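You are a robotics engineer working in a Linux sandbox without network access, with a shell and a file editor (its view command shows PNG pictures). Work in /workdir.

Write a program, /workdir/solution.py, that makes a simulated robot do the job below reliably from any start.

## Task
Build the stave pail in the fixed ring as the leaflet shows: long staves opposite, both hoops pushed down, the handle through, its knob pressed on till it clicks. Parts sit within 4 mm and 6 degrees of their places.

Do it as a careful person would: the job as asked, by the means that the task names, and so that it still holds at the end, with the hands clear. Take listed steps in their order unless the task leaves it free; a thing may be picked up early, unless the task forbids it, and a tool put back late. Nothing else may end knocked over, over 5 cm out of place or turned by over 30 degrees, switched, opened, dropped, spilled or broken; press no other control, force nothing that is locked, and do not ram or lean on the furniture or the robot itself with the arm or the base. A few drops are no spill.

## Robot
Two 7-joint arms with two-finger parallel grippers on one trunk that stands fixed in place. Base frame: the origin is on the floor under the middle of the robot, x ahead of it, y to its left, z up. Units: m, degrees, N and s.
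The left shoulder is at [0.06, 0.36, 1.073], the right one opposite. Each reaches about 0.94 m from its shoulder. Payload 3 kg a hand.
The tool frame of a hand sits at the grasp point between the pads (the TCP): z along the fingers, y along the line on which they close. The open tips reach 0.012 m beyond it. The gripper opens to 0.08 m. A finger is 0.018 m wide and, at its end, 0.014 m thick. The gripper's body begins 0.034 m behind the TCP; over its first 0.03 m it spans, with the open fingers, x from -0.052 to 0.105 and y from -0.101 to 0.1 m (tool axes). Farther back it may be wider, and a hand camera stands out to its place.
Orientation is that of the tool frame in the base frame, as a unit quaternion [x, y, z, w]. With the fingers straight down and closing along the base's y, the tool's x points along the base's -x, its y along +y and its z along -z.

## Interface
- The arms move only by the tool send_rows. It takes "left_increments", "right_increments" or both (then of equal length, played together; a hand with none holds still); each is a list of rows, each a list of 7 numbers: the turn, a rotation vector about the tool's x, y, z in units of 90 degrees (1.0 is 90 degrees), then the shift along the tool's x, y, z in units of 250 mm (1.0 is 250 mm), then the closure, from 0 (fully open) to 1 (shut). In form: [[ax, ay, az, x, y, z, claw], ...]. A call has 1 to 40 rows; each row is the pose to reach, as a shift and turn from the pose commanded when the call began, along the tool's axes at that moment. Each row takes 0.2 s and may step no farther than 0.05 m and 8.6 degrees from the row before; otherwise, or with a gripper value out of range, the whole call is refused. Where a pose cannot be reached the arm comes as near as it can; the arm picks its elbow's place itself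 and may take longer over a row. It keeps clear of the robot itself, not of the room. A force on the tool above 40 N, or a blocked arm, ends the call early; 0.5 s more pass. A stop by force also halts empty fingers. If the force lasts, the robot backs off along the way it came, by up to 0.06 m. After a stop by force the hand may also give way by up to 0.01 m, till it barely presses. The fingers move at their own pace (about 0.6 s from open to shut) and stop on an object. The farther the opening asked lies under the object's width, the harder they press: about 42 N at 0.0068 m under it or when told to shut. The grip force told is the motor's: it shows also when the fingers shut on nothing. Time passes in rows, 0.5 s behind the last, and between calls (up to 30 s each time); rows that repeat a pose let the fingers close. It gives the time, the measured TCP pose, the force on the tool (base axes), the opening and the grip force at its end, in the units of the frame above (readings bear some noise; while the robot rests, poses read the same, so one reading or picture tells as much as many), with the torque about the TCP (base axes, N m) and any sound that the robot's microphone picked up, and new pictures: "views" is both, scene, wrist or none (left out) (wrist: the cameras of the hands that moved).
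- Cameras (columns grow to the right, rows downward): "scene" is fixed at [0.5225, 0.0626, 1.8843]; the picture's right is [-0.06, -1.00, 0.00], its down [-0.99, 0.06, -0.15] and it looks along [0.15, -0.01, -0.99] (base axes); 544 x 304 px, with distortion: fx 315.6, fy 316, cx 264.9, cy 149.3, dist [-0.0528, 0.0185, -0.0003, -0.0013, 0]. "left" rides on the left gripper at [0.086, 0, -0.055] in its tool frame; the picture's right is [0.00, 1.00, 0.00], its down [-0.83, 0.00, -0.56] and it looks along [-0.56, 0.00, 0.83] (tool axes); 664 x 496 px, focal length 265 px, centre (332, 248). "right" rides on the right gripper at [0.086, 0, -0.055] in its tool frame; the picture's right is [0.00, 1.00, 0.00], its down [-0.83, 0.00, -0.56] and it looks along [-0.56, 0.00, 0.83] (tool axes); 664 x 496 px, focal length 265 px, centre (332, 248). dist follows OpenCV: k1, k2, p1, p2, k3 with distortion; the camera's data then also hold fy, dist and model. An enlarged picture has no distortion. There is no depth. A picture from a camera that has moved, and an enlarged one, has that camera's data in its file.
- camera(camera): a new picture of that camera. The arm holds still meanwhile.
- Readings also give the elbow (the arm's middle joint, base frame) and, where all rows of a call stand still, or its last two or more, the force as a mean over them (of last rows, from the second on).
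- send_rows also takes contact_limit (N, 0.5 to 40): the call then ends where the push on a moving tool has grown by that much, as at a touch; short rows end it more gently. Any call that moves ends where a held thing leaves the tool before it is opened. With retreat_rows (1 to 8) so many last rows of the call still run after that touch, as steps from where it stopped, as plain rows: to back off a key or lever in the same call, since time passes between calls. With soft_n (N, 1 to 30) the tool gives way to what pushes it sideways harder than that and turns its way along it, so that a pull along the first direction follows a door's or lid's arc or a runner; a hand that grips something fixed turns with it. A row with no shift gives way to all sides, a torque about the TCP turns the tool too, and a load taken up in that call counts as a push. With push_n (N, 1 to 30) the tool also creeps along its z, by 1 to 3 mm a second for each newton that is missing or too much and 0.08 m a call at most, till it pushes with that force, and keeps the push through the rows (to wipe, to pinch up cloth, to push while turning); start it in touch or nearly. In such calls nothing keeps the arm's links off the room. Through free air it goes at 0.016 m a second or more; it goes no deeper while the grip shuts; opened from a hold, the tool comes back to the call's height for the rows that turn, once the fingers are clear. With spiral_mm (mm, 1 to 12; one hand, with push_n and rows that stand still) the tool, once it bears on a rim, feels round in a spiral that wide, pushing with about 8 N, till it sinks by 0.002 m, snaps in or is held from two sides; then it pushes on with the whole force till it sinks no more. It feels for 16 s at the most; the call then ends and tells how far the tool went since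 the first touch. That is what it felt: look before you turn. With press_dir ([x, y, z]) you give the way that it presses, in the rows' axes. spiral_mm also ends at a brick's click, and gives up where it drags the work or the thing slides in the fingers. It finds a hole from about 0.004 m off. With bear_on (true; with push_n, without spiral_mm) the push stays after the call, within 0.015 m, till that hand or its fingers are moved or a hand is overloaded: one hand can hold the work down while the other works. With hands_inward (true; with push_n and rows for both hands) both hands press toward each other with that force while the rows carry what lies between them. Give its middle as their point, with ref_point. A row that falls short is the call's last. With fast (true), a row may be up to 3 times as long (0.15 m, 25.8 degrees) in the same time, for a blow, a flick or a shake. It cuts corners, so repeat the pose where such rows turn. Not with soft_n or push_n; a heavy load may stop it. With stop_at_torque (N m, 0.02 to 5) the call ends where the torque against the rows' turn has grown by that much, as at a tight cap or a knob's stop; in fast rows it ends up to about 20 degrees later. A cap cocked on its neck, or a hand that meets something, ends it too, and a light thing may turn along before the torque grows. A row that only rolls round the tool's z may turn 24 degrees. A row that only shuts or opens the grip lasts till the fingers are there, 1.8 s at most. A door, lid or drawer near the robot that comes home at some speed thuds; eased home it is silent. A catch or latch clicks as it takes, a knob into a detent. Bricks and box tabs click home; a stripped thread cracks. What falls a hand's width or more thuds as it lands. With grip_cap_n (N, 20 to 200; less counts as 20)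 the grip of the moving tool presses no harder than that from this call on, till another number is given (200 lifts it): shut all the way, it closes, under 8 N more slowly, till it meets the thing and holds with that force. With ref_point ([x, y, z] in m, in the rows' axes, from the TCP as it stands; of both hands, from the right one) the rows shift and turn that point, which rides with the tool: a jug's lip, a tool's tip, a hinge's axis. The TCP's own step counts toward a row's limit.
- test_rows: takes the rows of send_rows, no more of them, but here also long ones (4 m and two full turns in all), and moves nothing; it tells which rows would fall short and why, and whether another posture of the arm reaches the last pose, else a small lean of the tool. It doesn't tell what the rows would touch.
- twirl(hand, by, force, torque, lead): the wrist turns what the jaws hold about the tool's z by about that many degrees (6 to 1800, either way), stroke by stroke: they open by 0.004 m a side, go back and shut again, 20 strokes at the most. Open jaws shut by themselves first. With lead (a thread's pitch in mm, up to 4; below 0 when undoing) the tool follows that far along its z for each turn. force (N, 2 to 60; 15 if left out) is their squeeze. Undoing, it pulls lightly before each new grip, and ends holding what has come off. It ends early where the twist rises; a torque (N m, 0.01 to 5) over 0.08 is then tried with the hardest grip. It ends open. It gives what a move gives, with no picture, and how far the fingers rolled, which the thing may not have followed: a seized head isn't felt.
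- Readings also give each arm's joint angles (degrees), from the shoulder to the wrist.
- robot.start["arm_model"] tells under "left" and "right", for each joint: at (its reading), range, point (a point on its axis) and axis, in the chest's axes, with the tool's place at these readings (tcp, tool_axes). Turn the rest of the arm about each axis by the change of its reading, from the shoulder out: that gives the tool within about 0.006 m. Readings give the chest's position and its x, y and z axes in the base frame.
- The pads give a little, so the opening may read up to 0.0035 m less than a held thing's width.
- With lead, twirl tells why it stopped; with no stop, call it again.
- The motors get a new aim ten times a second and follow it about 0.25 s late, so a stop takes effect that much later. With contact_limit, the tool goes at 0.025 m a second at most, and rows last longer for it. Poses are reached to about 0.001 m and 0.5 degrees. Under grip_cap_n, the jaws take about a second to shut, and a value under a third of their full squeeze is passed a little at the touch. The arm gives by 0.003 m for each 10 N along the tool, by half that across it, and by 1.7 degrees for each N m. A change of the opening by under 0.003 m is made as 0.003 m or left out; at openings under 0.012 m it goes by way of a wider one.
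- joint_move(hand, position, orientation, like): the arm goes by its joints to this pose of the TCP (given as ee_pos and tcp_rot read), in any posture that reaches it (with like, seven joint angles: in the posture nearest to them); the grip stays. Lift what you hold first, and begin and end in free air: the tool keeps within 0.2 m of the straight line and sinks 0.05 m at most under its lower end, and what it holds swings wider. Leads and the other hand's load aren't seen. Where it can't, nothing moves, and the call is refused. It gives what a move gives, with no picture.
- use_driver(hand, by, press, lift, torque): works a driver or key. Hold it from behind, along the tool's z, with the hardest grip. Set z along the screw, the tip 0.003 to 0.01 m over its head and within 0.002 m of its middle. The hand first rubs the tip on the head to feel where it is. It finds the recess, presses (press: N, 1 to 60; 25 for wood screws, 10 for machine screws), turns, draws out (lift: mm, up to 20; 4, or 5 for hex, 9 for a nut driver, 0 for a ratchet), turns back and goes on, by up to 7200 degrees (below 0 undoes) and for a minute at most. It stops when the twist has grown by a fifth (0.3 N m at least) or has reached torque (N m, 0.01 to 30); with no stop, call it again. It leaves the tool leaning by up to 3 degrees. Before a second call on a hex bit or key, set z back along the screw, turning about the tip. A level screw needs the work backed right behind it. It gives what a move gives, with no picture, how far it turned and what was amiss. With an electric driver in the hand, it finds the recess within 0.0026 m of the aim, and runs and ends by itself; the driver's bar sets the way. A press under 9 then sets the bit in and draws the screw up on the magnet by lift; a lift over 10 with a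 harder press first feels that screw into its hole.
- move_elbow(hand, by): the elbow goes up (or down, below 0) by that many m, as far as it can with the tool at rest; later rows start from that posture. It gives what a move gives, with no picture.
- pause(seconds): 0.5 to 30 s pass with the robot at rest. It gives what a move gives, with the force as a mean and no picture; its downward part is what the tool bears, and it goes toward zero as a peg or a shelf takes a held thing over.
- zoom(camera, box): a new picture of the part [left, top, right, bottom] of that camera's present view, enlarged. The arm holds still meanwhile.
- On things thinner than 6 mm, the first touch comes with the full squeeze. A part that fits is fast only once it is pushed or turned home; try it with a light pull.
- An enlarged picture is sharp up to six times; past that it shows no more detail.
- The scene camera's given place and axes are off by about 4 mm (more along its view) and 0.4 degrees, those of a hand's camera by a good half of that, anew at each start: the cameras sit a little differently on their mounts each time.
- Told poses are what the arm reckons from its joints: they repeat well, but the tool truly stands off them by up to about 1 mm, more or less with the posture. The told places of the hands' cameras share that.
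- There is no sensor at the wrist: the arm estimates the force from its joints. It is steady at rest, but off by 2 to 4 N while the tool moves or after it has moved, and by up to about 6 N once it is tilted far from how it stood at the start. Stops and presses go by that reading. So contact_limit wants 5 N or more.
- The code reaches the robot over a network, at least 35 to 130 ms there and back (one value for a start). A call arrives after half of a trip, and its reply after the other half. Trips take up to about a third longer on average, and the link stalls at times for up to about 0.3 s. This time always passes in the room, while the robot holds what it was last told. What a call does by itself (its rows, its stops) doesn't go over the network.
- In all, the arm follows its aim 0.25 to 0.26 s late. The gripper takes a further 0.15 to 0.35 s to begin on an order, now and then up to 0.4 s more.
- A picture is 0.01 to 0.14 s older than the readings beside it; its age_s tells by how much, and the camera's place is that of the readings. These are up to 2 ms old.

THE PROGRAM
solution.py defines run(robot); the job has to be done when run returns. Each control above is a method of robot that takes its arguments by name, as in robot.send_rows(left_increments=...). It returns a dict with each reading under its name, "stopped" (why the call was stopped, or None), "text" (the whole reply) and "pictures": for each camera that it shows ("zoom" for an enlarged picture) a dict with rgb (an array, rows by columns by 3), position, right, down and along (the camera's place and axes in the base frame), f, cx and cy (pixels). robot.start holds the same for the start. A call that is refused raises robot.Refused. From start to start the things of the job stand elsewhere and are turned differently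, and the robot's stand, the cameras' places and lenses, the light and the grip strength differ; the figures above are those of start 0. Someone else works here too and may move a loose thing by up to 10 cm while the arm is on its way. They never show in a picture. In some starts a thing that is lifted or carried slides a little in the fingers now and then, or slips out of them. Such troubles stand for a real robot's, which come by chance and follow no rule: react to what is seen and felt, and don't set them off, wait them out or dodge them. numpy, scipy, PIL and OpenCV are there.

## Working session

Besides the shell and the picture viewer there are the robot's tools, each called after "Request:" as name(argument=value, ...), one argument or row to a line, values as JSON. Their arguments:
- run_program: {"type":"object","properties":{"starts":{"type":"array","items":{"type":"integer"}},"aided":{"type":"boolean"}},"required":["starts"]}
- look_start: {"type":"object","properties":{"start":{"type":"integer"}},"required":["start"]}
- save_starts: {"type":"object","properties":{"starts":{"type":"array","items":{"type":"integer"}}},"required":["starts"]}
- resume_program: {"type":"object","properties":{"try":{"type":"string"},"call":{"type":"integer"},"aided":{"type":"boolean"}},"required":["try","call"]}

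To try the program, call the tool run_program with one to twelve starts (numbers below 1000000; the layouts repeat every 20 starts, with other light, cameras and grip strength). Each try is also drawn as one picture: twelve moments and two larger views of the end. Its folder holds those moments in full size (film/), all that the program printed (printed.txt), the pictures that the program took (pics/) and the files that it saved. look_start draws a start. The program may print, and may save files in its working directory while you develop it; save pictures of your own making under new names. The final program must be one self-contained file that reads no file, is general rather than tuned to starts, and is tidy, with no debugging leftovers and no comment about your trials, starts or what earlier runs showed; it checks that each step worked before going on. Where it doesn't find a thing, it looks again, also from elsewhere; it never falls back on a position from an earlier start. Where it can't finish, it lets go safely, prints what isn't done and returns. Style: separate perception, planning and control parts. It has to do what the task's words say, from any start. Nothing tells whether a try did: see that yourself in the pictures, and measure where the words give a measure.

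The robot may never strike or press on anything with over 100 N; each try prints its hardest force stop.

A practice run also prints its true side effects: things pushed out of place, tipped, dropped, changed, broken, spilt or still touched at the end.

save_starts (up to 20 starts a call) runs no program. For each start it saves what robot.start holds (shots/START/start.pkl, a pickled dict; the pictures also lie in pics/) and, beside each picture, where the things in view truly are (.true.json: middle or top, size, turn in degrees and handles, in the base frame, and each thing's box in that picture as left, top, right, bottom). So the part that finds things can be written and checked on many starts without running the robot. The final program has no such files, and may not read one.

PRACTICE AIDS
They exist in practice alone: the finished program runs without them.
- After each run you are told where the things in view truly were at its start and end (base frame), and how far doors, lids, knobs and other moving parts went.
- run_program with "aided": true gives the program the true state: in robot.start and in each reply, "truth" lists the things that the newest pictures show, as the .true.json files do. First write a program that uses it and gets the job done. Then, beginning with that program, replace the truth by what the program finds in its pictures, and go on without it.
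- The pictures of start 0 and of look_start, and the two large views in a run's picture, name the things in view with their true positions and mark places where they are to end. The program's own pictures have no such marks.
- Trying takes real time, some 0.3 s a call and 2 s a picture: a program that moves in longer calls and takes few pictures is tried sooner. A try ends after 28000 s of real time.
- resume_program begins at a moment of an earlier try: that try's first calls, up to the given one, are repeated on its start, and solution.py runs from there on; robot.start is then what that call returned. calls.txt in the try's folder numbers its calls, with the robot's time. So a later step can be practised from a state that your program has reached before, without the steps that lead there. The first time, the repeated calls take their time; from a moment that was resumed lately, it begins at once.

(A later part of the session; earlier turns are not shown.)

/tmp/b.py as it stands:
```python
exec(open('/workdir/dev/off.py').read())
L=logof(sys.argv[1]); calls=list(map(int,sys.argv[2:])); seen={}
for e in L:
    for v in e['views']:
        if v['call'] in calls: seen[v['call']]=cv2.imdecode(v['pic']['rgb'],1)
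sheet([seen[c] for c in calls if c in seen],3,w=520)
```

```bash
cd /workdir; rm -f pics/m.png; python3 /tmp/b.py 078_start99 577 595 597 603 609 632; sed -n '/^59[0-9]/p' runs/078_start99/calls.txt | cut -c1-250; cat dev/src/41_staves.py
```

```text
590 1056.1 s send_rows
591 1057.1 s send_rows
592 1058.0 s send_rows
593 1059.2 s send_rows
594 1059.3 s zoom
595 1065.3 s send_rows
596 1065.3 s zoom
597 1067.5 s send_rows
598 1068.5 s send_rows
599 1069.4 s send_rows
# ======================================================================================
# Planning: grips on the staves, and their ways into the ring
# ======================================================================================

GROOVE_AIM = 0.0008
FACE_OPENING, EDGE_OPENING, LET_GO_OPENING, NUDGE_OPENING = 0.028, 0.072, 0.018, 0.024
LOOSE_EDGE_OPENING = 0.052


def face_grip(side, slant=0.0, offset=0.0, depth=0.012):
    """The tool in a short stave's frame, with the pads on its faces and the tips so deep."""
    height = SHORT_HEIGHT - depth + FINGERTIP
    return pose([mid_wall(height), offset, height], frame(turn(STAVE_OUT, slant) @ -STAVE_UP, side * STAVE_OUT))


def edge_grip(slant):
    """The tool in a long stave's frame, with the pads on its edges beside the hole and the camera below."""
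    beside_hole = [mid_wall(HOLE_HEIGHT) + 0.001, 0, HOLE_HEIGHT + 0.003]
    return backed(pose(beside_hole, frame(turn(Y, slant) @ -STAVE_UP, -Y)), 0.006)


def on_edges(grip):
    return abs(grip[1, 1]) > 0.7


def opening_for(grip):
    return EDGE_OPENING if on_edges(grip) else FACE_OPENING


def widths_for(grip):
    """The least and the most that the shut fingers may read."""
    return (0.034, 0.054) if on_edges(grip) else (0.006, 0.017)


class Surroundings:
    """The bodies round a stave's place, for measuring the gaps to them point by point.

    A stave that comes down straight wedges its neighbours back to their own places, so its
    gaps are measured to those.
    """

    def __init__(self, bodies, place):
        middles = [(body, inward(place, body.middle)) for body in bodies]
        neighbours = [Body(body.shape, place @ pose(axes=turn(Z, np.sign(middle[1]) * STAVE_SPAN)))
                      for body, middle in middles if np.linalg.norm((middle - SHORT_STAVE.middle)[:2]) < 0.06]
        self.neighbours = [(body, body.cloud) for body in neighbours]
        cloud = cloud_of(bodies)
        self.tops = cloud[cloud[:, 2] > place[2, 3] + LEDGES[1]]

    def hand_gaps(self, tool, opening):
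        return hand_distance(tool, opening, self.tops)

    def gaps(self, stave):
        own = stave.cloud
        return np.concatenate([[1.0], *(np.r_[body.distance(own), stave.distance(cloud)]
                                        for body, cloud in self.neighbours)])


@dataclass
class Seating:
    """A way to bring a stave home: the grip, and how the stave stands when it is let go."""
    cost: float
    grip: np.ndarray
    lean: float = 0.0
    sway: float = 0.0
    rise: float = 0.002


def strain(kinematics, tool):
    """How far a pose is from being reached with ease, as a length."""
    return (shortfall(kinematics.spare(tool), 0.005)
            + 0.0003 * shortfall(kinematics.twist_room(tool), 3.0))


def plan_long_seating(kinematics, source, place, obstacles):
    """The grip that best reaches both the stave in the rack and its place, coming from above."""
    def seating(slant):
        grip = edge_grip(slant)
        tools = np.array([shifted(end, rise * Z) @ grip for end in (source, place) for rise in (0, 0.03, 0.06)])
        spare, gap = kinematics.spare(tools).min(), kinematics.gaps(tools, EDGE_OPENING, obstacles).min()
        if spare < 0.001 or gap < 0.003:
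            return Seating(math.inf, grip)
        return Seating(2000 * shortfall(spare, 0.0035) + 100 * shortfall(spare, 0.012)
                       + 1500 * shortfall(gap, 0.009) + 100 * shortfall(gap, 0.02), grip)

    return min(map(seating, range(30, 66)), key=lambda option: option.cost)


def plan_short_seating(kinematics, source, place, seated):
    """The grip, and the least lean at letting go, that keep the hand clear and within reach."""
    def unpack(side, values):
        lean, sway, slant, offset, rise, depth = values
        return Seating(0.0, face_grip(side, slant, offset / 1000, depth / 1000), lean, sway, rise / 1000)

    def faults(values, side):
        plan = unpack(side, values)
        stave = Body(SHORT_STAVE, leaning(place, plan.lean, plan.sway, plan.rise * Z))
        tool = stave.pose @ plan.grip
        return np.r_[500 * shortfall(seated.hand_gaps(tool, LET_GO_OPENING), 0.007),
                     1000 * shortfall(seated.gaps(stave), 0.0002),
                     10000 * strain(kinematics, tool),
                     10000 * strain(kinematics, shifted(source, 0.06 * Z) @ plan.grip),
                     (values - [0, 0, 0, 0, 3, 13]) * [0.35, 0.5, 0.07, 0.1, 0.2, 0.6]]

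    options = []
    for side, lean, slant in itertools.product((-1, 1), (0, -8), (-15, 0, 15)):
        start = np.array([lean, 0, slant, 0, 6.0, 12.0])
        if np.linalg.norm(faults(start, side)) < 300:
            result = least_squares(faults, start, args=(side,), max_nfev=30, x_scale=[1, 1, 3, 3, 2, 2],
                                   bounds=([-12, -8, -30, -12, 3, 10], [5, 8, 30, 12, 9, 13]))
            options.append(unpack(side, result.x))
            options[-1].cost = result.cost
    return min(options, key=lambda option: option.cost, default=Seating(math.inf, np.eye(4)))


def plan_descent(router, load, place, plan, seated):
    """The held stave's poses from free air down to where it is let go."""
    grip = inverse(load.pose)

    def stave_at(values, rise):
        out, aside, lean, sway = values
        return Body(load.shape, leaning(place, lean, sway, (out / 1000, aside / 1000, rise)))

    def faults(values, rise, below):
        stave = stave_at(values, rise)
        tool = stave.pose @ grip
        wanted = np.interp(rise, [0.012, 0.03, 0.06], [0.0002, 0.002, 0.007])
        held_back = np.interp(rise, [0.016, 0.03], [20, 0.03])
        aim = np.interp(rise, [0.003, 0.01], [0, 1000 * GROOVE_AIM])
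        return np.r_[500 * shortfall(seated.hand_gaps(tool, LET_GO_OPENING), 0.007),
                     np.interp(rise, [0.01, 0.03], [1000, 400]) * shortfall(seated.gaps(stave), wanted),
                     10000 * strain(router.kinematics, tool),
                     (values - below) * [0.15, 0.15, 0.25, 0.25],
                     (values[:2] - [aim, 0]) * held_back, 0.05 * values[2:]]

    values, staves = np.array([0, 0, plan.lean, plan.sway]), []
    for rise in np.r_[np.arange(plan.rise, 0.036, 0.008), np.arange(0.045, 0.26, 0.015)]:
        values = least_squares(faults, values, args=(rise, values), max_nfev=25, x_scale=[2, 2, 1, 1]).x
        stave = stave_at(values, rise)
        tool = stave.pose @ grip
        askew = rise < BOTTOM_THICKNESS and np.abs(values[2:] - [plan.lean, plan.sway]).max() > 3
        if (askew or router.kinematics.spare(tool) < 0.002 or seated.gaps(stave).min() < -0.002
                or seated.hand_gaps(tool, LET_GO_OPENING).min(initial=1.0) < -0.0005):
            break
        staves.append(stave.pose)
        shift = router.way_into_the_open(tool) if rise > 0.04 else None
        if shift is not None:
            return [shifted(stave.pose, shift), *staves[::-1]]
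    raise Trouble("as it is held, there is no way down to the stave's place")


def plan_nudge(kinematics, stave, place, axes, seated, shares):
    """The tool's poses while a fingertip pushes a leaning stave upright, with its axes near to the given ones.

    The fingers straddle the stave's top. The poses are those at some shares of the way, from 0
    where the top is now to 1 where it has been pushed to.
    """
    way = -np.sign(stance(stave, place)[0])
    side = -way * np.sign(axes[:, 1] @ place[:3, 0])
    height = 2 * stave.shape.middle[2] - 0.007
    radius = inner_radius(height) - 0.002 if way > 0 else outer_radius(height) + 0.002
    top = inward(place, outward(stave.pose, [mid_wall(height), 0, height]))

    def tools_at(values):
        turned = rotation(np.radians(values[:3])) @ axes
        corners = np.array([[x, side * NUDGE_OPENING / 2, FINGERTIP] for x in (-0.009, 0.009)]) @ turned.T
        foremost = abs((corners[0] - corners[1]) @ place[:3, 0]) / 2
        upright = outward(place, [radius - way * foremost, values[3] / 1000, height]) - corners.mean(axis=0)
        back = top - inward(place, upright + FINGERTIP * turned[:, 2])
        back = place[:3, :3] @ [back[0], top[1], top[2] - height]
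        return np.array([pose(upright + (1 - share) * back, turned) for share in shares])

    def faults(values):
        tools = tools_at(values)
        gaps = np.min([seated.hand_gaps(tool, NUDGE_OPENING) for tool in tools], axis=0)
        return 1000 * np.r_[0.4 * shortfall(gaps, 0.007), 10 * strain(kinematics, tools),
                            values * [7e-5, 7e-5, 7e-5, 1e-4]]

    best = min((least_squares(faults, [0, 0, yaw, 0], max_nfev=25, bounds=([-23, -23, -26, -12], [23, 23, 26, 12]))
                for yaw in (-17, 0, 17)), key=lambda result: result.cost)
    return Option(best.cost, tools_at(best.x))
```

View /workdir/pics/m.png

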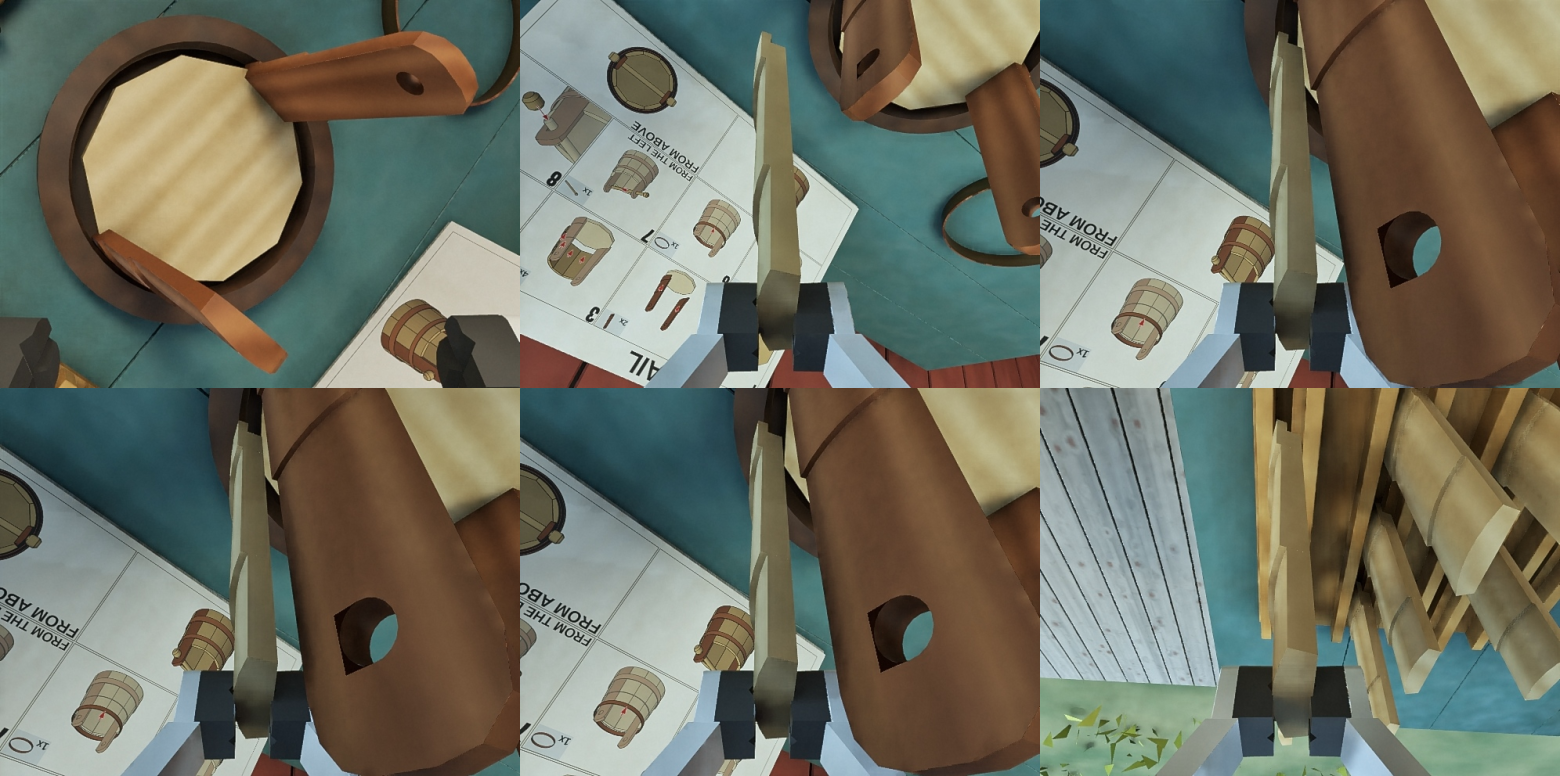

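```bash
cd /workdir; for d in runs/0[67]*; do [ -f $d/dbg.txt ] || continue; n=$(grep -c "=== seat -54" $d/dbg.txt); [ $n -gt 0 ] || continue; awk -v d=$(basename $d) '/=== seat/{s=$4" "$5} /mm high/{c[s]++} /does not find the groove/{g[s]++} END{o=""; for(k in c) o=o" ["k":"c[k](g[k]?" FAIL":"")"]"; print d, o}' $d/dbg.txt; done | cut -c1-200
```

```text
061_start41  [-162 :1]
061_start44 
061_start46 
061_start48  [-126 :1]
061_start53  [-126 :2]
061_start54  [-90 :2]
061_start57  [-18 :4] [-126 :24 FAIL] [18 :1]
061_start59  [-126 :2]
064_start68  [-54 :1]
065_start70  [-54 :6 FAIL] [18 :3]
065_start71  [90 :3]
067_start46 
067_start58 
067_start62 
067_start63  [90 left:4]
067_start67 
067_start72 
068_start75 
068_start76  [90 left:2]
068_start77 
068_start78  [162 right:1]
068_start79  [-162 right:1]
068_start80 
068_start81 
068_start82 
068_start83  [-126 right:1] [-54 left:2] [54 left:5] [18 left:4]
068_start84 
068_start85 
068_start86 
069_start87  [-18 left:2] [-162 right:1] [18 left:1]
069_start88  [-126 right:15] [-162 right:1]
069_start89  [-54 left:6 FAIL]
069_start90  [-162 left:4]
069_start91 
069_start92  [90 left:6] [54 left:2] [18 left:40 FAIL]
077_start100  [18 left:2] [-90 right:3]
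077_start101  [54 left:1]
077_start102 
077_start103  [54 left:5 FAIL] [18 left:4]
077_start104  [126 right:1]
077_start93 
077_start94  [-162 right:1] [54 left:1] [162 right:1]
077_start95  [-126 right:1]
077_start96 
077_start97 
077_start98 
078_start99  [-54 left:15 FAIL]
```

```bash
cd /workdir; cat dev/src/71_stock.py
```

```text
# ======================================================================================
# The job: the rack, and staves that have fallen
# ======================================================================================

def lower_stave(shop, arm, plan_way, watchers=()):
    """Brings the held stave down a way of poses, and feels its tongue into the groove.

    The way is planned anew after every look, as the stave may have slid in the fingers.
    If that fails, the hand goes back up as it came.
    """
    def legs(out=0.0):
        shop.check_load(arm, watchers)
        way = plan_way()
        low = max(k for k, stave in enumerate(way) if stave[2, 3] > way[-1][2, 3] + 0.028)
        tools = [arm.holding(shifted(stave, out * way[-1][:3, 0])) for stave in way]
        return tools[:low + 1], tools[low:]

    shop.travel(arm, arm.holding(plan_way()[0]))
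    upper, _ = legs()
    arm.follow(chained(arm.tool, upper, 0.015))
    try:
        for out in (0, 0.0015, -0.0015, 0.003, -0.003):
            _, last = legs(out)
            arm.settle(last[0])
            arm.feel(chained(arm.tool, last[1:], 0.004))
            if arm.tool[2, 3] < last[-1][2, 3] + 0.0025:
                return
            print(f"The stave stands {1000 * (arm.tool[2, 3] - last[-1][2, 3]):.0f} mm high; trying again")
            arm.move(last[0], 0.008)
        raise Trouble("its tongue does not find the groove")
    except Trouble:
        arm.follow(chained(arm.tool, upper[::-1], 0.015))
        raise


def ease_open(arm):
    """Opens the fingers in steps, so that a stave that barely stands gets no kick."""
    for opening in (arm.width - 0.003, arm.width + 0.0005, arm.width + 0.009):
        arm.grip(opening)


class Stock:
    """Keeps track of the staves, takes them out of the rack and brings fallen ones back into it.

    A long stave may also be put in a short one's slot, or a little along the row from its own.
    """

    def __init__(self, shop, places):
        self.shop, self.places = shop, places
        self.slots = shop.slots + [
            Body(LONG_STAVE, shifted(slot.pose, 0.025 * (slot.shape is LONG_STAVE) * self.toward_ring(slot)))
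            for slot in shop.slots]
        self.random, self.tried, self.dragged = np.random.default_rng(0), [], []

    def toward_ring(self, stave):
        """The way along the stave's row that leads to the ring."""
        return stave.pose[:3, 1] * np.sign(inward(stave.pose, self.shop.pail[:3, 3])[1])

    def foremost(self, shape):
        """The racked staves of that shape which have a free run along their row toward the ring."""
        def blocks(other, stave):
            way = other.middle - stave.middle
            return abs(way @ stave.pose[:3, 0]) < 0.035 and way @ self.toward_ring(stave) > 0

        racked = self.shop.racked
        return [stave for stave in racked
                if stave.shape is shape and not any(blocks(other, stave) for other in all_but(racked, stave))]

    def free_slots(self, shape, *left_out):
        staves = all_but(self.shop.racked + self.shop.strays, *left_out)
        return [slot.pose for slot in self.slots
                if slot.shape is shape and all(gap_between(slot, stave) > 0.006 for stave in staves)]

    def racking(self, shape, slots=None, *left_out):
        slots = self.free_slots(shape, *left_out) if slots is None else slots
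        return Racking(shape, slots, self.shop.bodies(*left_out), self.shop.table_height)

    # ---------------------------------------------------------------- out of the rack and into it

    def pick(self, arm, stave, grip):
        shop, opening = self.shop, opening_for(grip)
        way = Z if on_edges(grip) else -(stave.pose @ grip)[:3, 2]
        shop.park(shop.other(arm))
        shop.travel(arm, shop.hover_over(arm, stave.pose @ grip, opening, way), opening)
        if abs(self.look_at(arm, stave)) > 3:
            raise Trouble("a stave no longer stands as it stood")
        shop.close_in(arm, stave.pose @ grip, way)
        with self.left_out(stave):
            shop.take(arm, stave, widths_for(grip))

    def look_at(self, arm, stave):
        """Sees how a stave stands in the rack. Returns by how many degrees its lean has changed."""
        seen = refind_racked([arm.look(stave.cloud)], stave.shape, stave.pose, self.shop.bodies(stave), 0.012)
        if not seen:
            raise Trouble("a stave is not where it stood")
        lean = stance(seen, stave.pose)[0]
        stave.pose = in_row(seen, stave.pose)
        return lean

    @contextlib.contextmanager
    def left_out(self, stave):
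        """Strikes a stave off the table's lists while it is taken; if that fails, it is taken to be still there."""
        shop = self.shop
        lists = shop.racked, shop.strays
        shop.racked, shop.strays = (all_but(staves, stave) for staves in lists)
        try:
            yield
        except Trouble:
            shop.racked, shop.strays = lists
            raise

    def put_in_rack(self, arm, slots=None, watchers=()):
        """Stands the held stave in the best of the slots; in any free one, if none are given."""
        shape = arm.load.shape
        racking = self.racking(shape, slots)

        def plan_way():
            way = racking.way_down(arm.kinematics, inverse(arm.load.pose)).pose
            if way is None:
                raise Trouble("as it is held, no slot can be reached")
            racking.slots = shifted(way[-1], -0.002 * Z - 0.0005 * way[-1][:3, 0])[None]
            return way

        lower_stave(self.shop, arm, plan_way, watchers)
        ease_open(arm)
        arm.grip(opening_for(inverse(arm.load.pose)))
        arm.load = None
        self.shop.racked.append(Body(shape, racking.slots[0]))
        self.shop.get_clear(arm)

    def set_down(self, arm):
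        """Empties a hand after a mishap."""
        if arm.load:
            with contextlib.suppress(Trouble):
                self.put_in_rack(arm)
        self.shop.put_back(arm, EDGE_OPENING if arm.opening > FACE_OPENING or arm.width > FACE_OPENING
                           else FACE_OPENING)

    # ---------------------------------------------------------------- after a mishap

    def overviews(self):
        """Wide views of the rack and the ring, a little different each time, and enlarged views of the ring."""
        def views_over(target, leans):
            return shop.views_of(shop.right, target + 0.03 * Z, 0.33,
                                 leans + self.random.uniform(-0.12, 0.12, np.shape(leans)))

        shop, close = self.shop, []
        for arm in shop.arms:
            shop.park(arm)
        (x, y, _), (far_x, far_y, _) = self.region()
        with shop.keeping_out_of(grid(np.arange(x, far_x, 0.01), np.arange(y, far_y, 0.01),
                                      [shop.table_height + 0.21])):
            wide = list(views_over(shop.rack.middle, ((0.3, -0.5), (0.1, 0), (0.6, 0), (0.3, 0.5))))
            for view in views_over(shop.pail[:3, 3], ((0.3, -0.5), (0.1, 0), (0.4, 0.5))):
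                wide.append(view)
                close.append(shop.right.look(cloud_of(shop.base + self.places)))
        if not close:
            raise Trouble("there is no way to look at the ring")
        return wide, close

    def region(self):
        """The lowest and the highest corner of the space in which the middle of a fallen stave may lie."""
        cloud = cloud_of([self.shop.rack, *self.shop.base])
        return np.array([cloud.min(axis=0) + (-0.08, -0.2, 0.003), cloud.max(axis=0) + (0.07, 0.15, 0.09)])

    def review(self):
        """Empties the hands and looks the staves over; twice, if one is missing."""
        for arm in self.shop.arms:
            self.set_down(arm)
        self.take_stock()
        if self.missing(LONG_STAVE) or self.missing(SHORT_STAVE):
            self.take_stock()

    def take_stock(self):
        """Finds out afresh which staves stand in the ring, which in the rack, and where the others lie."""
        shop = self.shop
        wide, close = self.overviews()
        self.count_standing(wide, close)
        shop.loose = [seen for body in shop.loose
                      if (seen := refind_resting(wide, [body], body.middle, 0.01, shop.bodies(body)))]
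        phantoms = []
        for _ in range(3):
            known = list(shop.strays)
            for shape in (LONG_STAVE, SHORT_STAVE):
                while self.missing(shape) and (stray := self.find_stray(shape, wide, close, phantoms)):
                    shop.strays.append(stray)
            false = [stray for stray in all_but(shop.strays, *known) if not self.make_sure_of(stray)]
            if not false:
                break
            shop.strays, phantoms = all_but(shop.strays, *false), phantoms + false
        shop.base[1].pose = refind_bottom(close, shop.pail, shop.seated + shop.strays)

    def count_standing(self, wide, close):
        """Lists the staves in the ring and in the rack. In the ring, only its top tells a stave from a gap."""
        def others(home):
            return [shop.rack, *shop.base] + [stave for stave in shop.racked + shop.seated + shop.strays
                                              if np.linalg.norm(stave.middle - home.middle) > 0.04]

        shop, seen = self.shop, []
        for home in self.places:
            stave = refind_seated(close, home, home.pose, others(home))
            if stave and (share := support(close, stave, others(home), SHORT_HEIGHT - 0.002)) > 0.45:
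                seen.append((share, True, Body(home.shape, in_groove(stave, home.pose))))
        moved = [stave for stave in shop.racked
                 if all(np.linalg.norm(stave.middle - slot.middle) > 0.02 for slot in shop.slots)]
        for home in shop.slots + moved:
            stave = refind_racked(wide, home.shape, home.pose, others(home), 0.04)
            if stave and (share := support(wide, stave, others(home))) > FAIR_SUPPORT:
                seen.append((share, False, Body(home.shape, in_row(stave, home.pose))))
        shop.racked, shop.seated, shop.strays = [], [], []
        for _, in_ring, stave in sorted(seen, key=lambda item: -item[0]):
            if (stave.pose is not None and self.missing(stave.shape)
                    and not any(overlap(stave, other) for other in shop.racked + shop.seated)):
                (shop.seated if in_ring else shop.racked).append(stave)

    def find_stray(self, shape, wide, close, phantoms):
        """One more fallen stave of that shape, away from the phantoms; or None."""
        shop = self.shop
        staves, fixtures = shop.racked + shop.seated + shop.strays + shop.loose, [shop.rack, *shop.base]
        anywhere = stray_candidates(wide, shape, shop.tint, staves + phantoms, self.region(), 10)
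        in_ring = candidates_in_ring(close, shape, shop.pail, staves + fixtures, 4)
        seen = [(share, stave) for views, candidates in ((wide, anywhere), (close, in_ring))
                for share, stave in sightings(views, candidates, staves, fixtures, shop.table_height)
                if not any(overlap(stave, phantom) for phantom in phantoms)]
        return max(seen, key=lambda item: item[0], default=(0, None))[1]

    def make_sure_of(self, stave):
        """Looks at a fallen stave from nearby, to see just how it lies. Tells whether it is there at all."""
        shop = self.shop
        looker = min(shop.arms, key=lambda arm: np.linalg.norm(stave.middle - arm.kinematics.shoulder))
        shop.park(shop.other(looker))
        views = list(shop.views_of(looker, stave.middle, 0.22, ((0.2, -0.5), (0.2, 0.5), (0.7, 0)),
                                   padded(stave.cloud, 0.015)))
        if not views:
            return True
        share, seen = refit_stray(views, stave, shop.bodies(stave))
        stave.pose = seen.pose
        return share > 0.48

    def missing(self, shape):
        shop = self.shop
        return (sum(place.shape is shape for place in self.places)
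                - sum(stave.shape is shape for stave in shop.racked + shop.seated + shop.strays))

    def plan_pickup(self, stave, shift=0 * Z):
        """The arm and the way to pick a stave up, if it lay so much farther; or None."""
        shop = self.shop
        plan = self.racking(stave.shape, None, stave).best_pickup(
            [arm.kinematics for arm in shop.arms], Body(stave.shape, shifted(stave.pose, shift)),
            self.meeting_spot(), self.tried)
        return plan and (next(arm for arm in shop.arms if arm.kinematics is plan[0]), plan[1])

    def meeting_spot(self):
        """The place on the table over which the hands meet: between the rack and the ring."""
        shop = self.shop
        return np.r_[((shop.rack.middle + shop.pail[:3, 3]) / 2 - 0.09 * X + 0.05 * Y)[:2], shop.table_height]

    def go_to(self, stave):
        """Takes a hand to a fallen stave. Returns that hand and its way to pick the stave up, or None."""
        shop = self.shop
        for _ in range(ATTEMPTS):
            plan = self.plan_pickup(stave)
            if not plan:
                break
            arm, pick = plan
            self.tried.append(pick.tool)
            with contextlib.suppress(NoWay):
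                shop.park(shop.other(arm))
                shop.travel(arm, shop.hover_over(arm, pick.tool, pick.opening, pick.way), pick.opening)
                return plan
        return None

    def retrieve(self, stave):
        """Brings a fallen stave into the rack, if there is a way to; tells whether there was."""
        shop, plan = self.shop, self.go_to(stave)
        if not plan:
            return self.draw_nearer(stave, on_chance=False)
        print("A stave has fallen; picking it up")
        arm, pick = plan
        if support([arm.look(padded(stave.cloud, 0.005))], stave, shop.bodies(stave)) < 0.2:
            raise Trouble("the fallen stave no longer lies as it lay")
        shop.close_in(arm, pick.tool, pick.way)
        with self.left_out(stave):
            shop.take(arm, Body(stave.shape, pick.tool @ inverse(pick.grip)), widths_for(pick.grip))
        shop.get_clear(arm)
        shop.check_load(arm, self.watch(arm))
        if self.racking(stave.shape).way_down(arm.kinematics, inverse(arm.load.pose)).pose is None:
            arm = self.exchange(arm)
        shop.park(shop.other(arm))
        self.put_in_rack(arm)
        self.review()
        return True

    def plan_drag(self, stave, on_chance):
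        """The arm and the drag that bring a stave to where it can be picked up, or on chance just nearer; or None."""
        def cost(option):
            _, drag = option
            return drag.cost + 0.03 * sum(apart(shifted(drag.tool, drag.shift), end)[0] < 0.02 for end in self.dragged)

        shop, weighed = self.shop, []
        fixtures = [shop.rack, *shop.base]
        drags = [(arm, drag) for arm in shop.arms for drag in plan_drags(
            arm.kinematics, stave, fixtures, shop.bodies(stave, *fixtures), shop.table_height)]
        for arm, drag in sorted(drags, key=cost):
            if len(weighed) < 5 and all(np.linalg.norm(drag.shift - shift) > 0.012 for shift in weighed):
                weighed.append(drag.shift)
                if on_chance or self.plan_pickup(stave, drag.shift):
                    return arm, drag
        return None

    def draw_nearer(self, stave, on_chance=True):
        """Drags a fallen stave along with the fingertips, if there is a way to; tells whether there was."""
        shop, plan = self.shop, self.plan_drag(stave, on_chance)
        if not plan:
            return False
        print("A stave lies out of the hands' reach; drawing it nearer")
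        arm, drag = plan
        self.dragged.append(shifted(drag.tool, drag.shift))
        start = shifted(drag.tool, 0.008 * Z)
        shop.park(shop.other(arm))
        shop.travel(arm, shop.hover_over(arm, start, 0.0, Z), 0.0)
        shop.close_in(arm, start, Z)
        arm.feel(line(arm.tool, shifted(drag.tool, -0.004 * Z), 0.0015))
        arm.wipe(line(arm.tool, shifted(arm.tool, drag.shift), 0.002), 8)
        arm.move(shifted(arm.tool, 0.03 * Z), 0.003)
        self.review()
        return True

    def watch(self, arm):
        """Has the other hand look at the load, if it can. Returns the hands that do."""
        shop, watcher, middle = self.shop, self.shop.other(arm), arm.held().middle
        limb = np.linspace([backed(arm.tool, 0.15)[:3, 3], backed(arm.tool, 0.25)[:3, 3]],
                           [backed(arm.tool, 0.25)[:3, 3], arm.kinematics.shoulder], 30).reshape(-1, 1, 3)
        home = unit((watcher.kinematics.shoulder - middle) * [1, 1, 0])
        with (shop.keeping_out_of((limb + grid(span(0.1, 0.02), span(0.1, 0.02), [0.5])).reshape(-1, 3)),
              contextlib.suppress(NoWay)):
            shop.view(watcher, middle, home + 0.6 * Z, 0.28, 0)
            return [watcher]
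        return []

    def exchange(self, giver):
        """Passes the load to the other hand, and returns that hand."""
        shop, shape, taker = self.shop, giver.load.shape, self.shop.other(giver)
        plan = self.racking(shape).exchange(giver.kinematics, taker.kinematics, inverse(giver.load.pose),
                                            self.meeting_spot())
        if not plan:
            raise Trouble("as it is held, the other hand cannot take it")
        grip, meeting = plan
        opening = opening_for(grip)
        shop.park(taker)
        shop.travel(giver, giver.holding(meeting))
        shop.travel(taker, shop.hover_over(taker, meeting @ grip, opening), opening)
        shop.check_load(giver, [taker])
        goal = giver.held().pose @ grip
        shop.close_in(taker, goal, -goal[:3, 2])
        taker.grip(0.0)
        if not widths_for(grip)[0] < taker.width < widths_for(grip)[1]:
            taker.grip(opening)
            shop.park(taker)
            raise Trouble("the other hand did not get hold of it")
        taker.load, taker.source = Body(shape, inverse(grip)), None
        given, giver.load = inverse(giver.load.pose), None
        giver.grip(opening_for(given))
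        giver.move(backed(giver.tool, 0.08))
        return taker
```

```bash
cd /workdir; cat dev/off.py; sed -n 1,200p dev/dbg.py
```

```text
exec(open('/workdir/dev/lib.py').read())
import os
os.makedirs('/tmp/off',exist_ok=True); os.chdir('/tmp/off'); exec(open('/workdir/dev/dbg.py').read()); os.chdir('/workdir'); print=_print
np.set_printoptions(precision=3)
class NoRobot:
    Refused=KeyError
def offshop(run,tag): return restore(NoRobot(),f'/workdir/runs/{run}/state_{tag}.pkl')
def logof(run): return pickle.load(open(f'/workdir/runs/{run}/log.pkl','rb'))
def B(x): return Body(G[x[0]],x[1])


import pickle,sys,time as _time
np.set_printoptions(precision=1,suppress=True,linewidth=200)
LOG=[]; CALLS=[0]; QUIET=open('dbg.txt','w'); G=globals()
MUTE=[False]; DOUBT=False
def say(*a):
    if not MUTE[0] or a[0] in('PRINT','    STOP'): _print('[%d]'%CALLS[0],*a,file=QUIET,flush=True)
_print=print
def print(*a):
    say('PRINT',*a)
    if str(a[0]).startswith('GAVE'): _print(*a)
class Spy:
    def __init__(s,r): s._r=r; s.start=r.start; s.Refused=r.Refused; s.truth=r.start.get('truth'); s.pic=None; s.last=None
    def __getattr__(s,n):
        f=getattr(s._r,n)
        def g(**kw):
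            CALLS[0]+=1; r=f(**kw)
            if r.get('pictures'): s.truth=r.get('truth'); s.pic=list(r['pictures'].values())[0]
            if 'time' in r: s.last=r
            for l in r['text'].split('\n'):
                if 'heard' in l or 'out of reach' in l: say('   ',l[:150])
            if r.get('stopped'): say('    STOP',r['stopped'][:70],r['left_wrist_force'],r['right_wrist_force'])
            if 'left_increments' in kw and 'right_increments' in kw: say('   both',*(np.array(r[k])*f for k,f in(('left_ee_pos',1e3),('right_ee_pos',1e3),('left_wrist_force',1),('right_wrist_force',1))))
            return r
        return g
def nm(shape): return next((k for k,v in G.items() if v is shape),None)
def near(truth,body):
    key={'SHO':'short','LON':'long','BRO':'broad','NAR':'narrow','HAN':'pail handle','KNO':'knob'}[nm(body.shape)[:3]]
    truth=[t for t in truth or [] if key in t['name']]
    if not truth: return ''
    t=min(truth,key=lambda t:np.linalg.norm(np.array(t['centre'])-body.middle))
    return 'vs truth %s tilt %s/%.1f'%((body.middle-t['centre']+OFF)*1e3,t['tilt'],angle(body.pose[:3,2],Z))
OFF=np.zeros(3)
def pack(x):
    if isinstance(x,list): return [pack(y) for y in x]
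    if isinstance(x,Body): return (nm(x.shape),x.pose)
    return nm(x) if isinstance(x,Shape) else x
def spy(robot):
    R=Spy(robot); look=Arm.look
    def look2(s,around=None):
        v=look(s,around); pic=dict(R.pic); pic['rgb']=cv2.imencode('.jpg',np.ascontiguousarray(pic['rgb'],np.uint8),[1,97])[1]
        v.rec=dict(pic=pic,cam=v.pose,tool=s.tool,width=s.width,truth=R.truth,call=CALLS[0],arm=s.name); return v
    Arm.look=look2
    def wrap(name,show):
        f=G[name]
        def g(views,*a):
            a0=[pack(x) for x in a]; r=f(views,*a); t=[x for v in views for x in v.rec.get('truth') or []]
            for v in views: v.rec['cam']=v.pose
            LOG.append(dict(fn=name,views=[v.rec for v in views],args=a0,out=r and r.pose))
            out='NONE' if r is None else show(r,views,t,*a)
            if out: say(name[7:],out)
            return r
        G[name]=g
    def st(r,views,t,shape,place,others,*a):
        l,s,f=stance(r,place); return 'lean %.1f sway %.1f foot %s sup %.2f %s'%(l,s,f*1e3,support(views,r,others),near(t,r))
    def se(r,views,t,stave,place,others):
        l,s,f=stance(r,place); sup=support(views,r,others)
        if abs(l)>1.5 or abs(s)>1.5 or np.abs(f).max()>.002 or sup<.6: return '%.0f '%azimuth(place[:3,0])+st(r,views,t,0,place,others)
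    def hd(r,views,t,tool,load,others):
        b=Body(r.shape,tool@r.pose); d=r.pose@inverse(load.pose)
        return '%s shift %s turn %s sup %.2f %s'%(nm(r.shape)[:3],d[:3,3]*1e3,np.degrees(Rotation.from_matrix(d[:3,:3]).as_rotvec()),support(views,b,others),near(t,b))
    def ot(r,views,t,*a): return '%s %s sup %.2f %s'%(nm(r.shape),r.middle*1e3,support(views,r,a[-1]),near(t,r))
    wrap('refind_racked',st); wrap('refind_seated',se); wrap('refind_held',hd); wrap('refind_resting',ot); wrap('refind_hoop',ot)
    frs=G['find_racked_staves']
    def frs2(views,rack):
        e=dict(fn='frs',views=[v.rec for v in views],args=[rack.pose],out=None); LOG.append(e); r=frs(views,rack); e['out']=pack(r)
        say('rack',rack.middle*1e3,' '.join('%.0f,%.0f:%.2f'%(*b.middle[:2]*1e3,support(views,b,[rack,*all_but(r,b)])) for b in r)); return r
    G['find_racked_staves']=frs2
    fp=G['footprints']
    def fp2(view,tint,variants,count=3,known=()):
        r=fp(view,tint,variants,count,known); LOG.append(dict(fn='fp',views=[view.rec],args=[tint,nm(variants[0].shape),pack(list(known))],out=pack(r)))
        say('footprints',nm(variants[0].shape),[tuple(int(x) for x in b.middle*1e3) for b in r]); return r
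    G['footprints']=fp2
    reg=G['register']
    def reg2(v,l,o): r=reg(v,l,o); say('reg',v.rec['arm'][0],r*1e3,*['%.2f'%support([v],b,o) for b in l]); return r
    G['register']=reg2
    return R
def dump(): pickle.dump(LOG,open('log.pkl','wb'))
def save(shop,tag):
    S=dict(call=CALLS[0],arms=[(a.bias,a.correction,a.mount,a.kinematics.__dict__,pack(a.load),a.source,a.opening,a.focal,a.centre,a.picture_size) for a in shop.arms],
      tint=shop.tint,pail=shop.pail,rack=shop.rack.pose,floor=shop.floor,last={k:v for k,v in shop.robot.last.items() if k!='pictures'},**{k:pack(getattr(shop,k)) for k in ('racked','seated','fitted','strays','slots','loose','rest')})
    pickle.dump(S,open('state_%s.pkl'%tag,'wb')); say('STATE',tag)
def restore(R,path):
    S=pickle.load(open(path,'rb')); B=lambda x: x and Body(G[x[0]],x[1]); shop=Workshop.__new__(Workshop); shop.robot=R; arms=[]; CALLS[0]=S['call']; R.last=S['last']
    for name,t in zip(('left','right'),S['arms']):
        a=Arm.__new__(Arm); a.robot,a.name=R,name; a.kinematics=Kinematics.__new__(Kinematics)
        a.bias,a.correction,a.mount,a.kinematics.__dict__,l,a.source,a.opening,a.focal,a.centre,a.picture_size=t; a.load=B(l); a.read(S['last']); arms.append(a)
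    shop.left,shop.right=shop.arms=tuple(arms); shop.tint,shop.floor,shop.rack=S['tint'],S['floor'],Body(RACK,S['rack']); shop.set_pail(S['pail']); shop.keep_out=np.zeros((0,3))
    for k in ('racked','seated','fitted','strays','slots'): setattr(shop,k,[B(x) for x in S.get(k,S['racked'] if k=='slots' else [])])
    shop.loose=[B(x) for x in S.get('loose',[])]; shop.rest=B(S.get('rest'))
    OFF[:]=np.array([.81,.1,.755])-shop.pail[:3,3]
    return shop
def report(R,tag,C=np.array([.81,.1])):
    out=[]
    for t in R.truth or []:
        c=np.array(t['centre']); d=c[:2]-C
        if np.linalg.norm(d)<.13 and t['name']!='pail bottom':
            if 'stave' in t['name']: out.append('%s%.0f r%.0f z%.0f t%d'%(t['name'][0],np.degrees(np.arctan2(d[1],d[0])),np.linalg.norm(d)*1e3,t['foot_top_z'][0]*1e3-755,t['tilt']))
            else: out.append('%s %s t%d'%(t['name'],t['centre'],t['tilt']))
    say(tag,' | '.join(out))
def job(robot,first=0,path=None,last=9,leave=True):
    R=spy(robot); t=_time.time(); shop=restore(R,path) if path else Workshop(R)
    seat,insp=StaveWork.seat,StaveWork.inspect
    def seat2(s,arm,stave,place,plan,ar): say('=== seat',round(azimuth(place[:3,0])),arm.name,'cost %.1f'%plan.cost); save(shop,'s%d'%len(shop.seated)); return seat(s,arm,stave,place,plan,ar)
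    rev,pp,ex=Stock.review,Stock.plan_pickup,Racking.exchange
    def rev2(s):
        for a in shop.arms: s.set_down(a)
        n=len(LOG); MUTE[0]=True; t=_time.time()
        try: rev(s)
        finally: MUTE[0]=False
        T=[x for v in LOG[n]['views'] for x in v.get('truth') or []]; del LOG[n+1:]
        say('REVIEW racked',len(shop.racked),'seated',len(shop.seated),'strays',['%s %s %s'%(nm(b.shape)[0],b.middle*1e3,near(T,b)) for b in shop.strays],'missing',s.missing(LONG_STAVE),s.missing(SHORT_STAVE),round(_time.time()-t)); save(shop,'r%d'%CALLS[0])
    def pp2(s,b,*sh):
        if sh: r=pp(s,b,*sh); say('PICKUP after',sh[0]*1e3,bool(r)); return r
        t=_time.time(); r=pp(s,b); say('PICKUP',b.middle*1e3,'out',b.pose[:3,0]*10,'up',b.pose[:3,2]*10,r and (r[0].name,round(r[1].cost*1e3,1),'edge' if on_edges(r[1].grip) else 'face',r[1].grip[:3,3]*1e3,r[1].tool[:3,2]*10,r[1].opening),round(_time.time()-t)); save(shop,'p%d'%CALLS[0]); return r
    Stock.review,Stock.plan_pickup=rev2,pp2
    ms=Stock.make_sure_of; rs=G['refit_stray']; SH=[0]
    def rs2(*a): r=rs(*a); SH[0]=r[0]; return r
    def ms2(s,b): r=ms(s,b); m,MUTE[0]=MUTE[0],False; say('SURE',nm(b.shape)[0],b.middle*1e3,'%.2f'%SH[0],near(R.truth,b)); MUTE[0]=m; return r
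    Stock.make_sure_of=ms2; G['refit_stray']=rs2
    def insp2(s,arm,lim): insp(s,arm,lim); report(R,'   ->')
    StaveWork.seat,StaveWork.inspect=seat2,insp2
    wp=Arm.wipe
    def wp2(a,poses,f): t0=a.tool; say('PICKUP wipe from',t0[:3,3]*1e3,R.last[a.name+'_wrist_force']); wp(a,poses,f); say('PICKUP wiped',(a.tool[:3,3]-t0[:3,3])*1e3,R.last[a.name+'_wrist_force'],R.last['stopped'])
    Arm.wipe=wp2
    if DOUBT:
        adv=StaveWork.advance
        def adv2(s,**k):
            StaveWork.advance=adv; raise Trouble('test')
        StaveWork.advance=adv2
    steps=steps_of(shop)
    try:
        for k in range(first,min(last+1,len(steps))):
            say('######## step',k,steps[k][0])
            if k==6 and first==6: steps[k][1].__self__.__dict__.update(restore_handle(shop))
            steps[k][1]()
            if k==0: OFF[:]=np.array([.81,.1,.755])-shop.pail[:3,3]; say('survey',shop.pail[:3,3]*1e3,shop.right.bias*1e3)
            report(R,'   =>'); save(shop,str(k))
    except (Trouble,robot.Refused) as e:
        import traceback; print('GAVE UP',k,e); say(traceback.format_exc()); save(shop,'fail')
    finally: dump()
    if leave: shop.leave()
def restore_handle(shop):
    u=sorted((b for b in shop.seated if b.shape is LONG_STAVE),key=lambda b:-b.middle[1]); a,b=(outward(x.pose,[outer_radius(HOLE_HEIGHT),0,HOLE_HEIGHT]) for x in u)
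    return dict(uprights=u,crowns=np.concatenate([x.cloud[x.shape.cloud[:,2]>SHORT_HEIGHT] for x in u]),entry=a,exit=b,axis=unit(a-b))
def rejoin(robot,path):
    R=spy(robot); shop=restore(R,path)
    for a in shop.arms: a.read(robot.start)
    return R,shop
def shot(v,name): cv2.imwrite(name,cv2.imdecode(v.rec['pic']['rgb'],1)[...,::-1])
```

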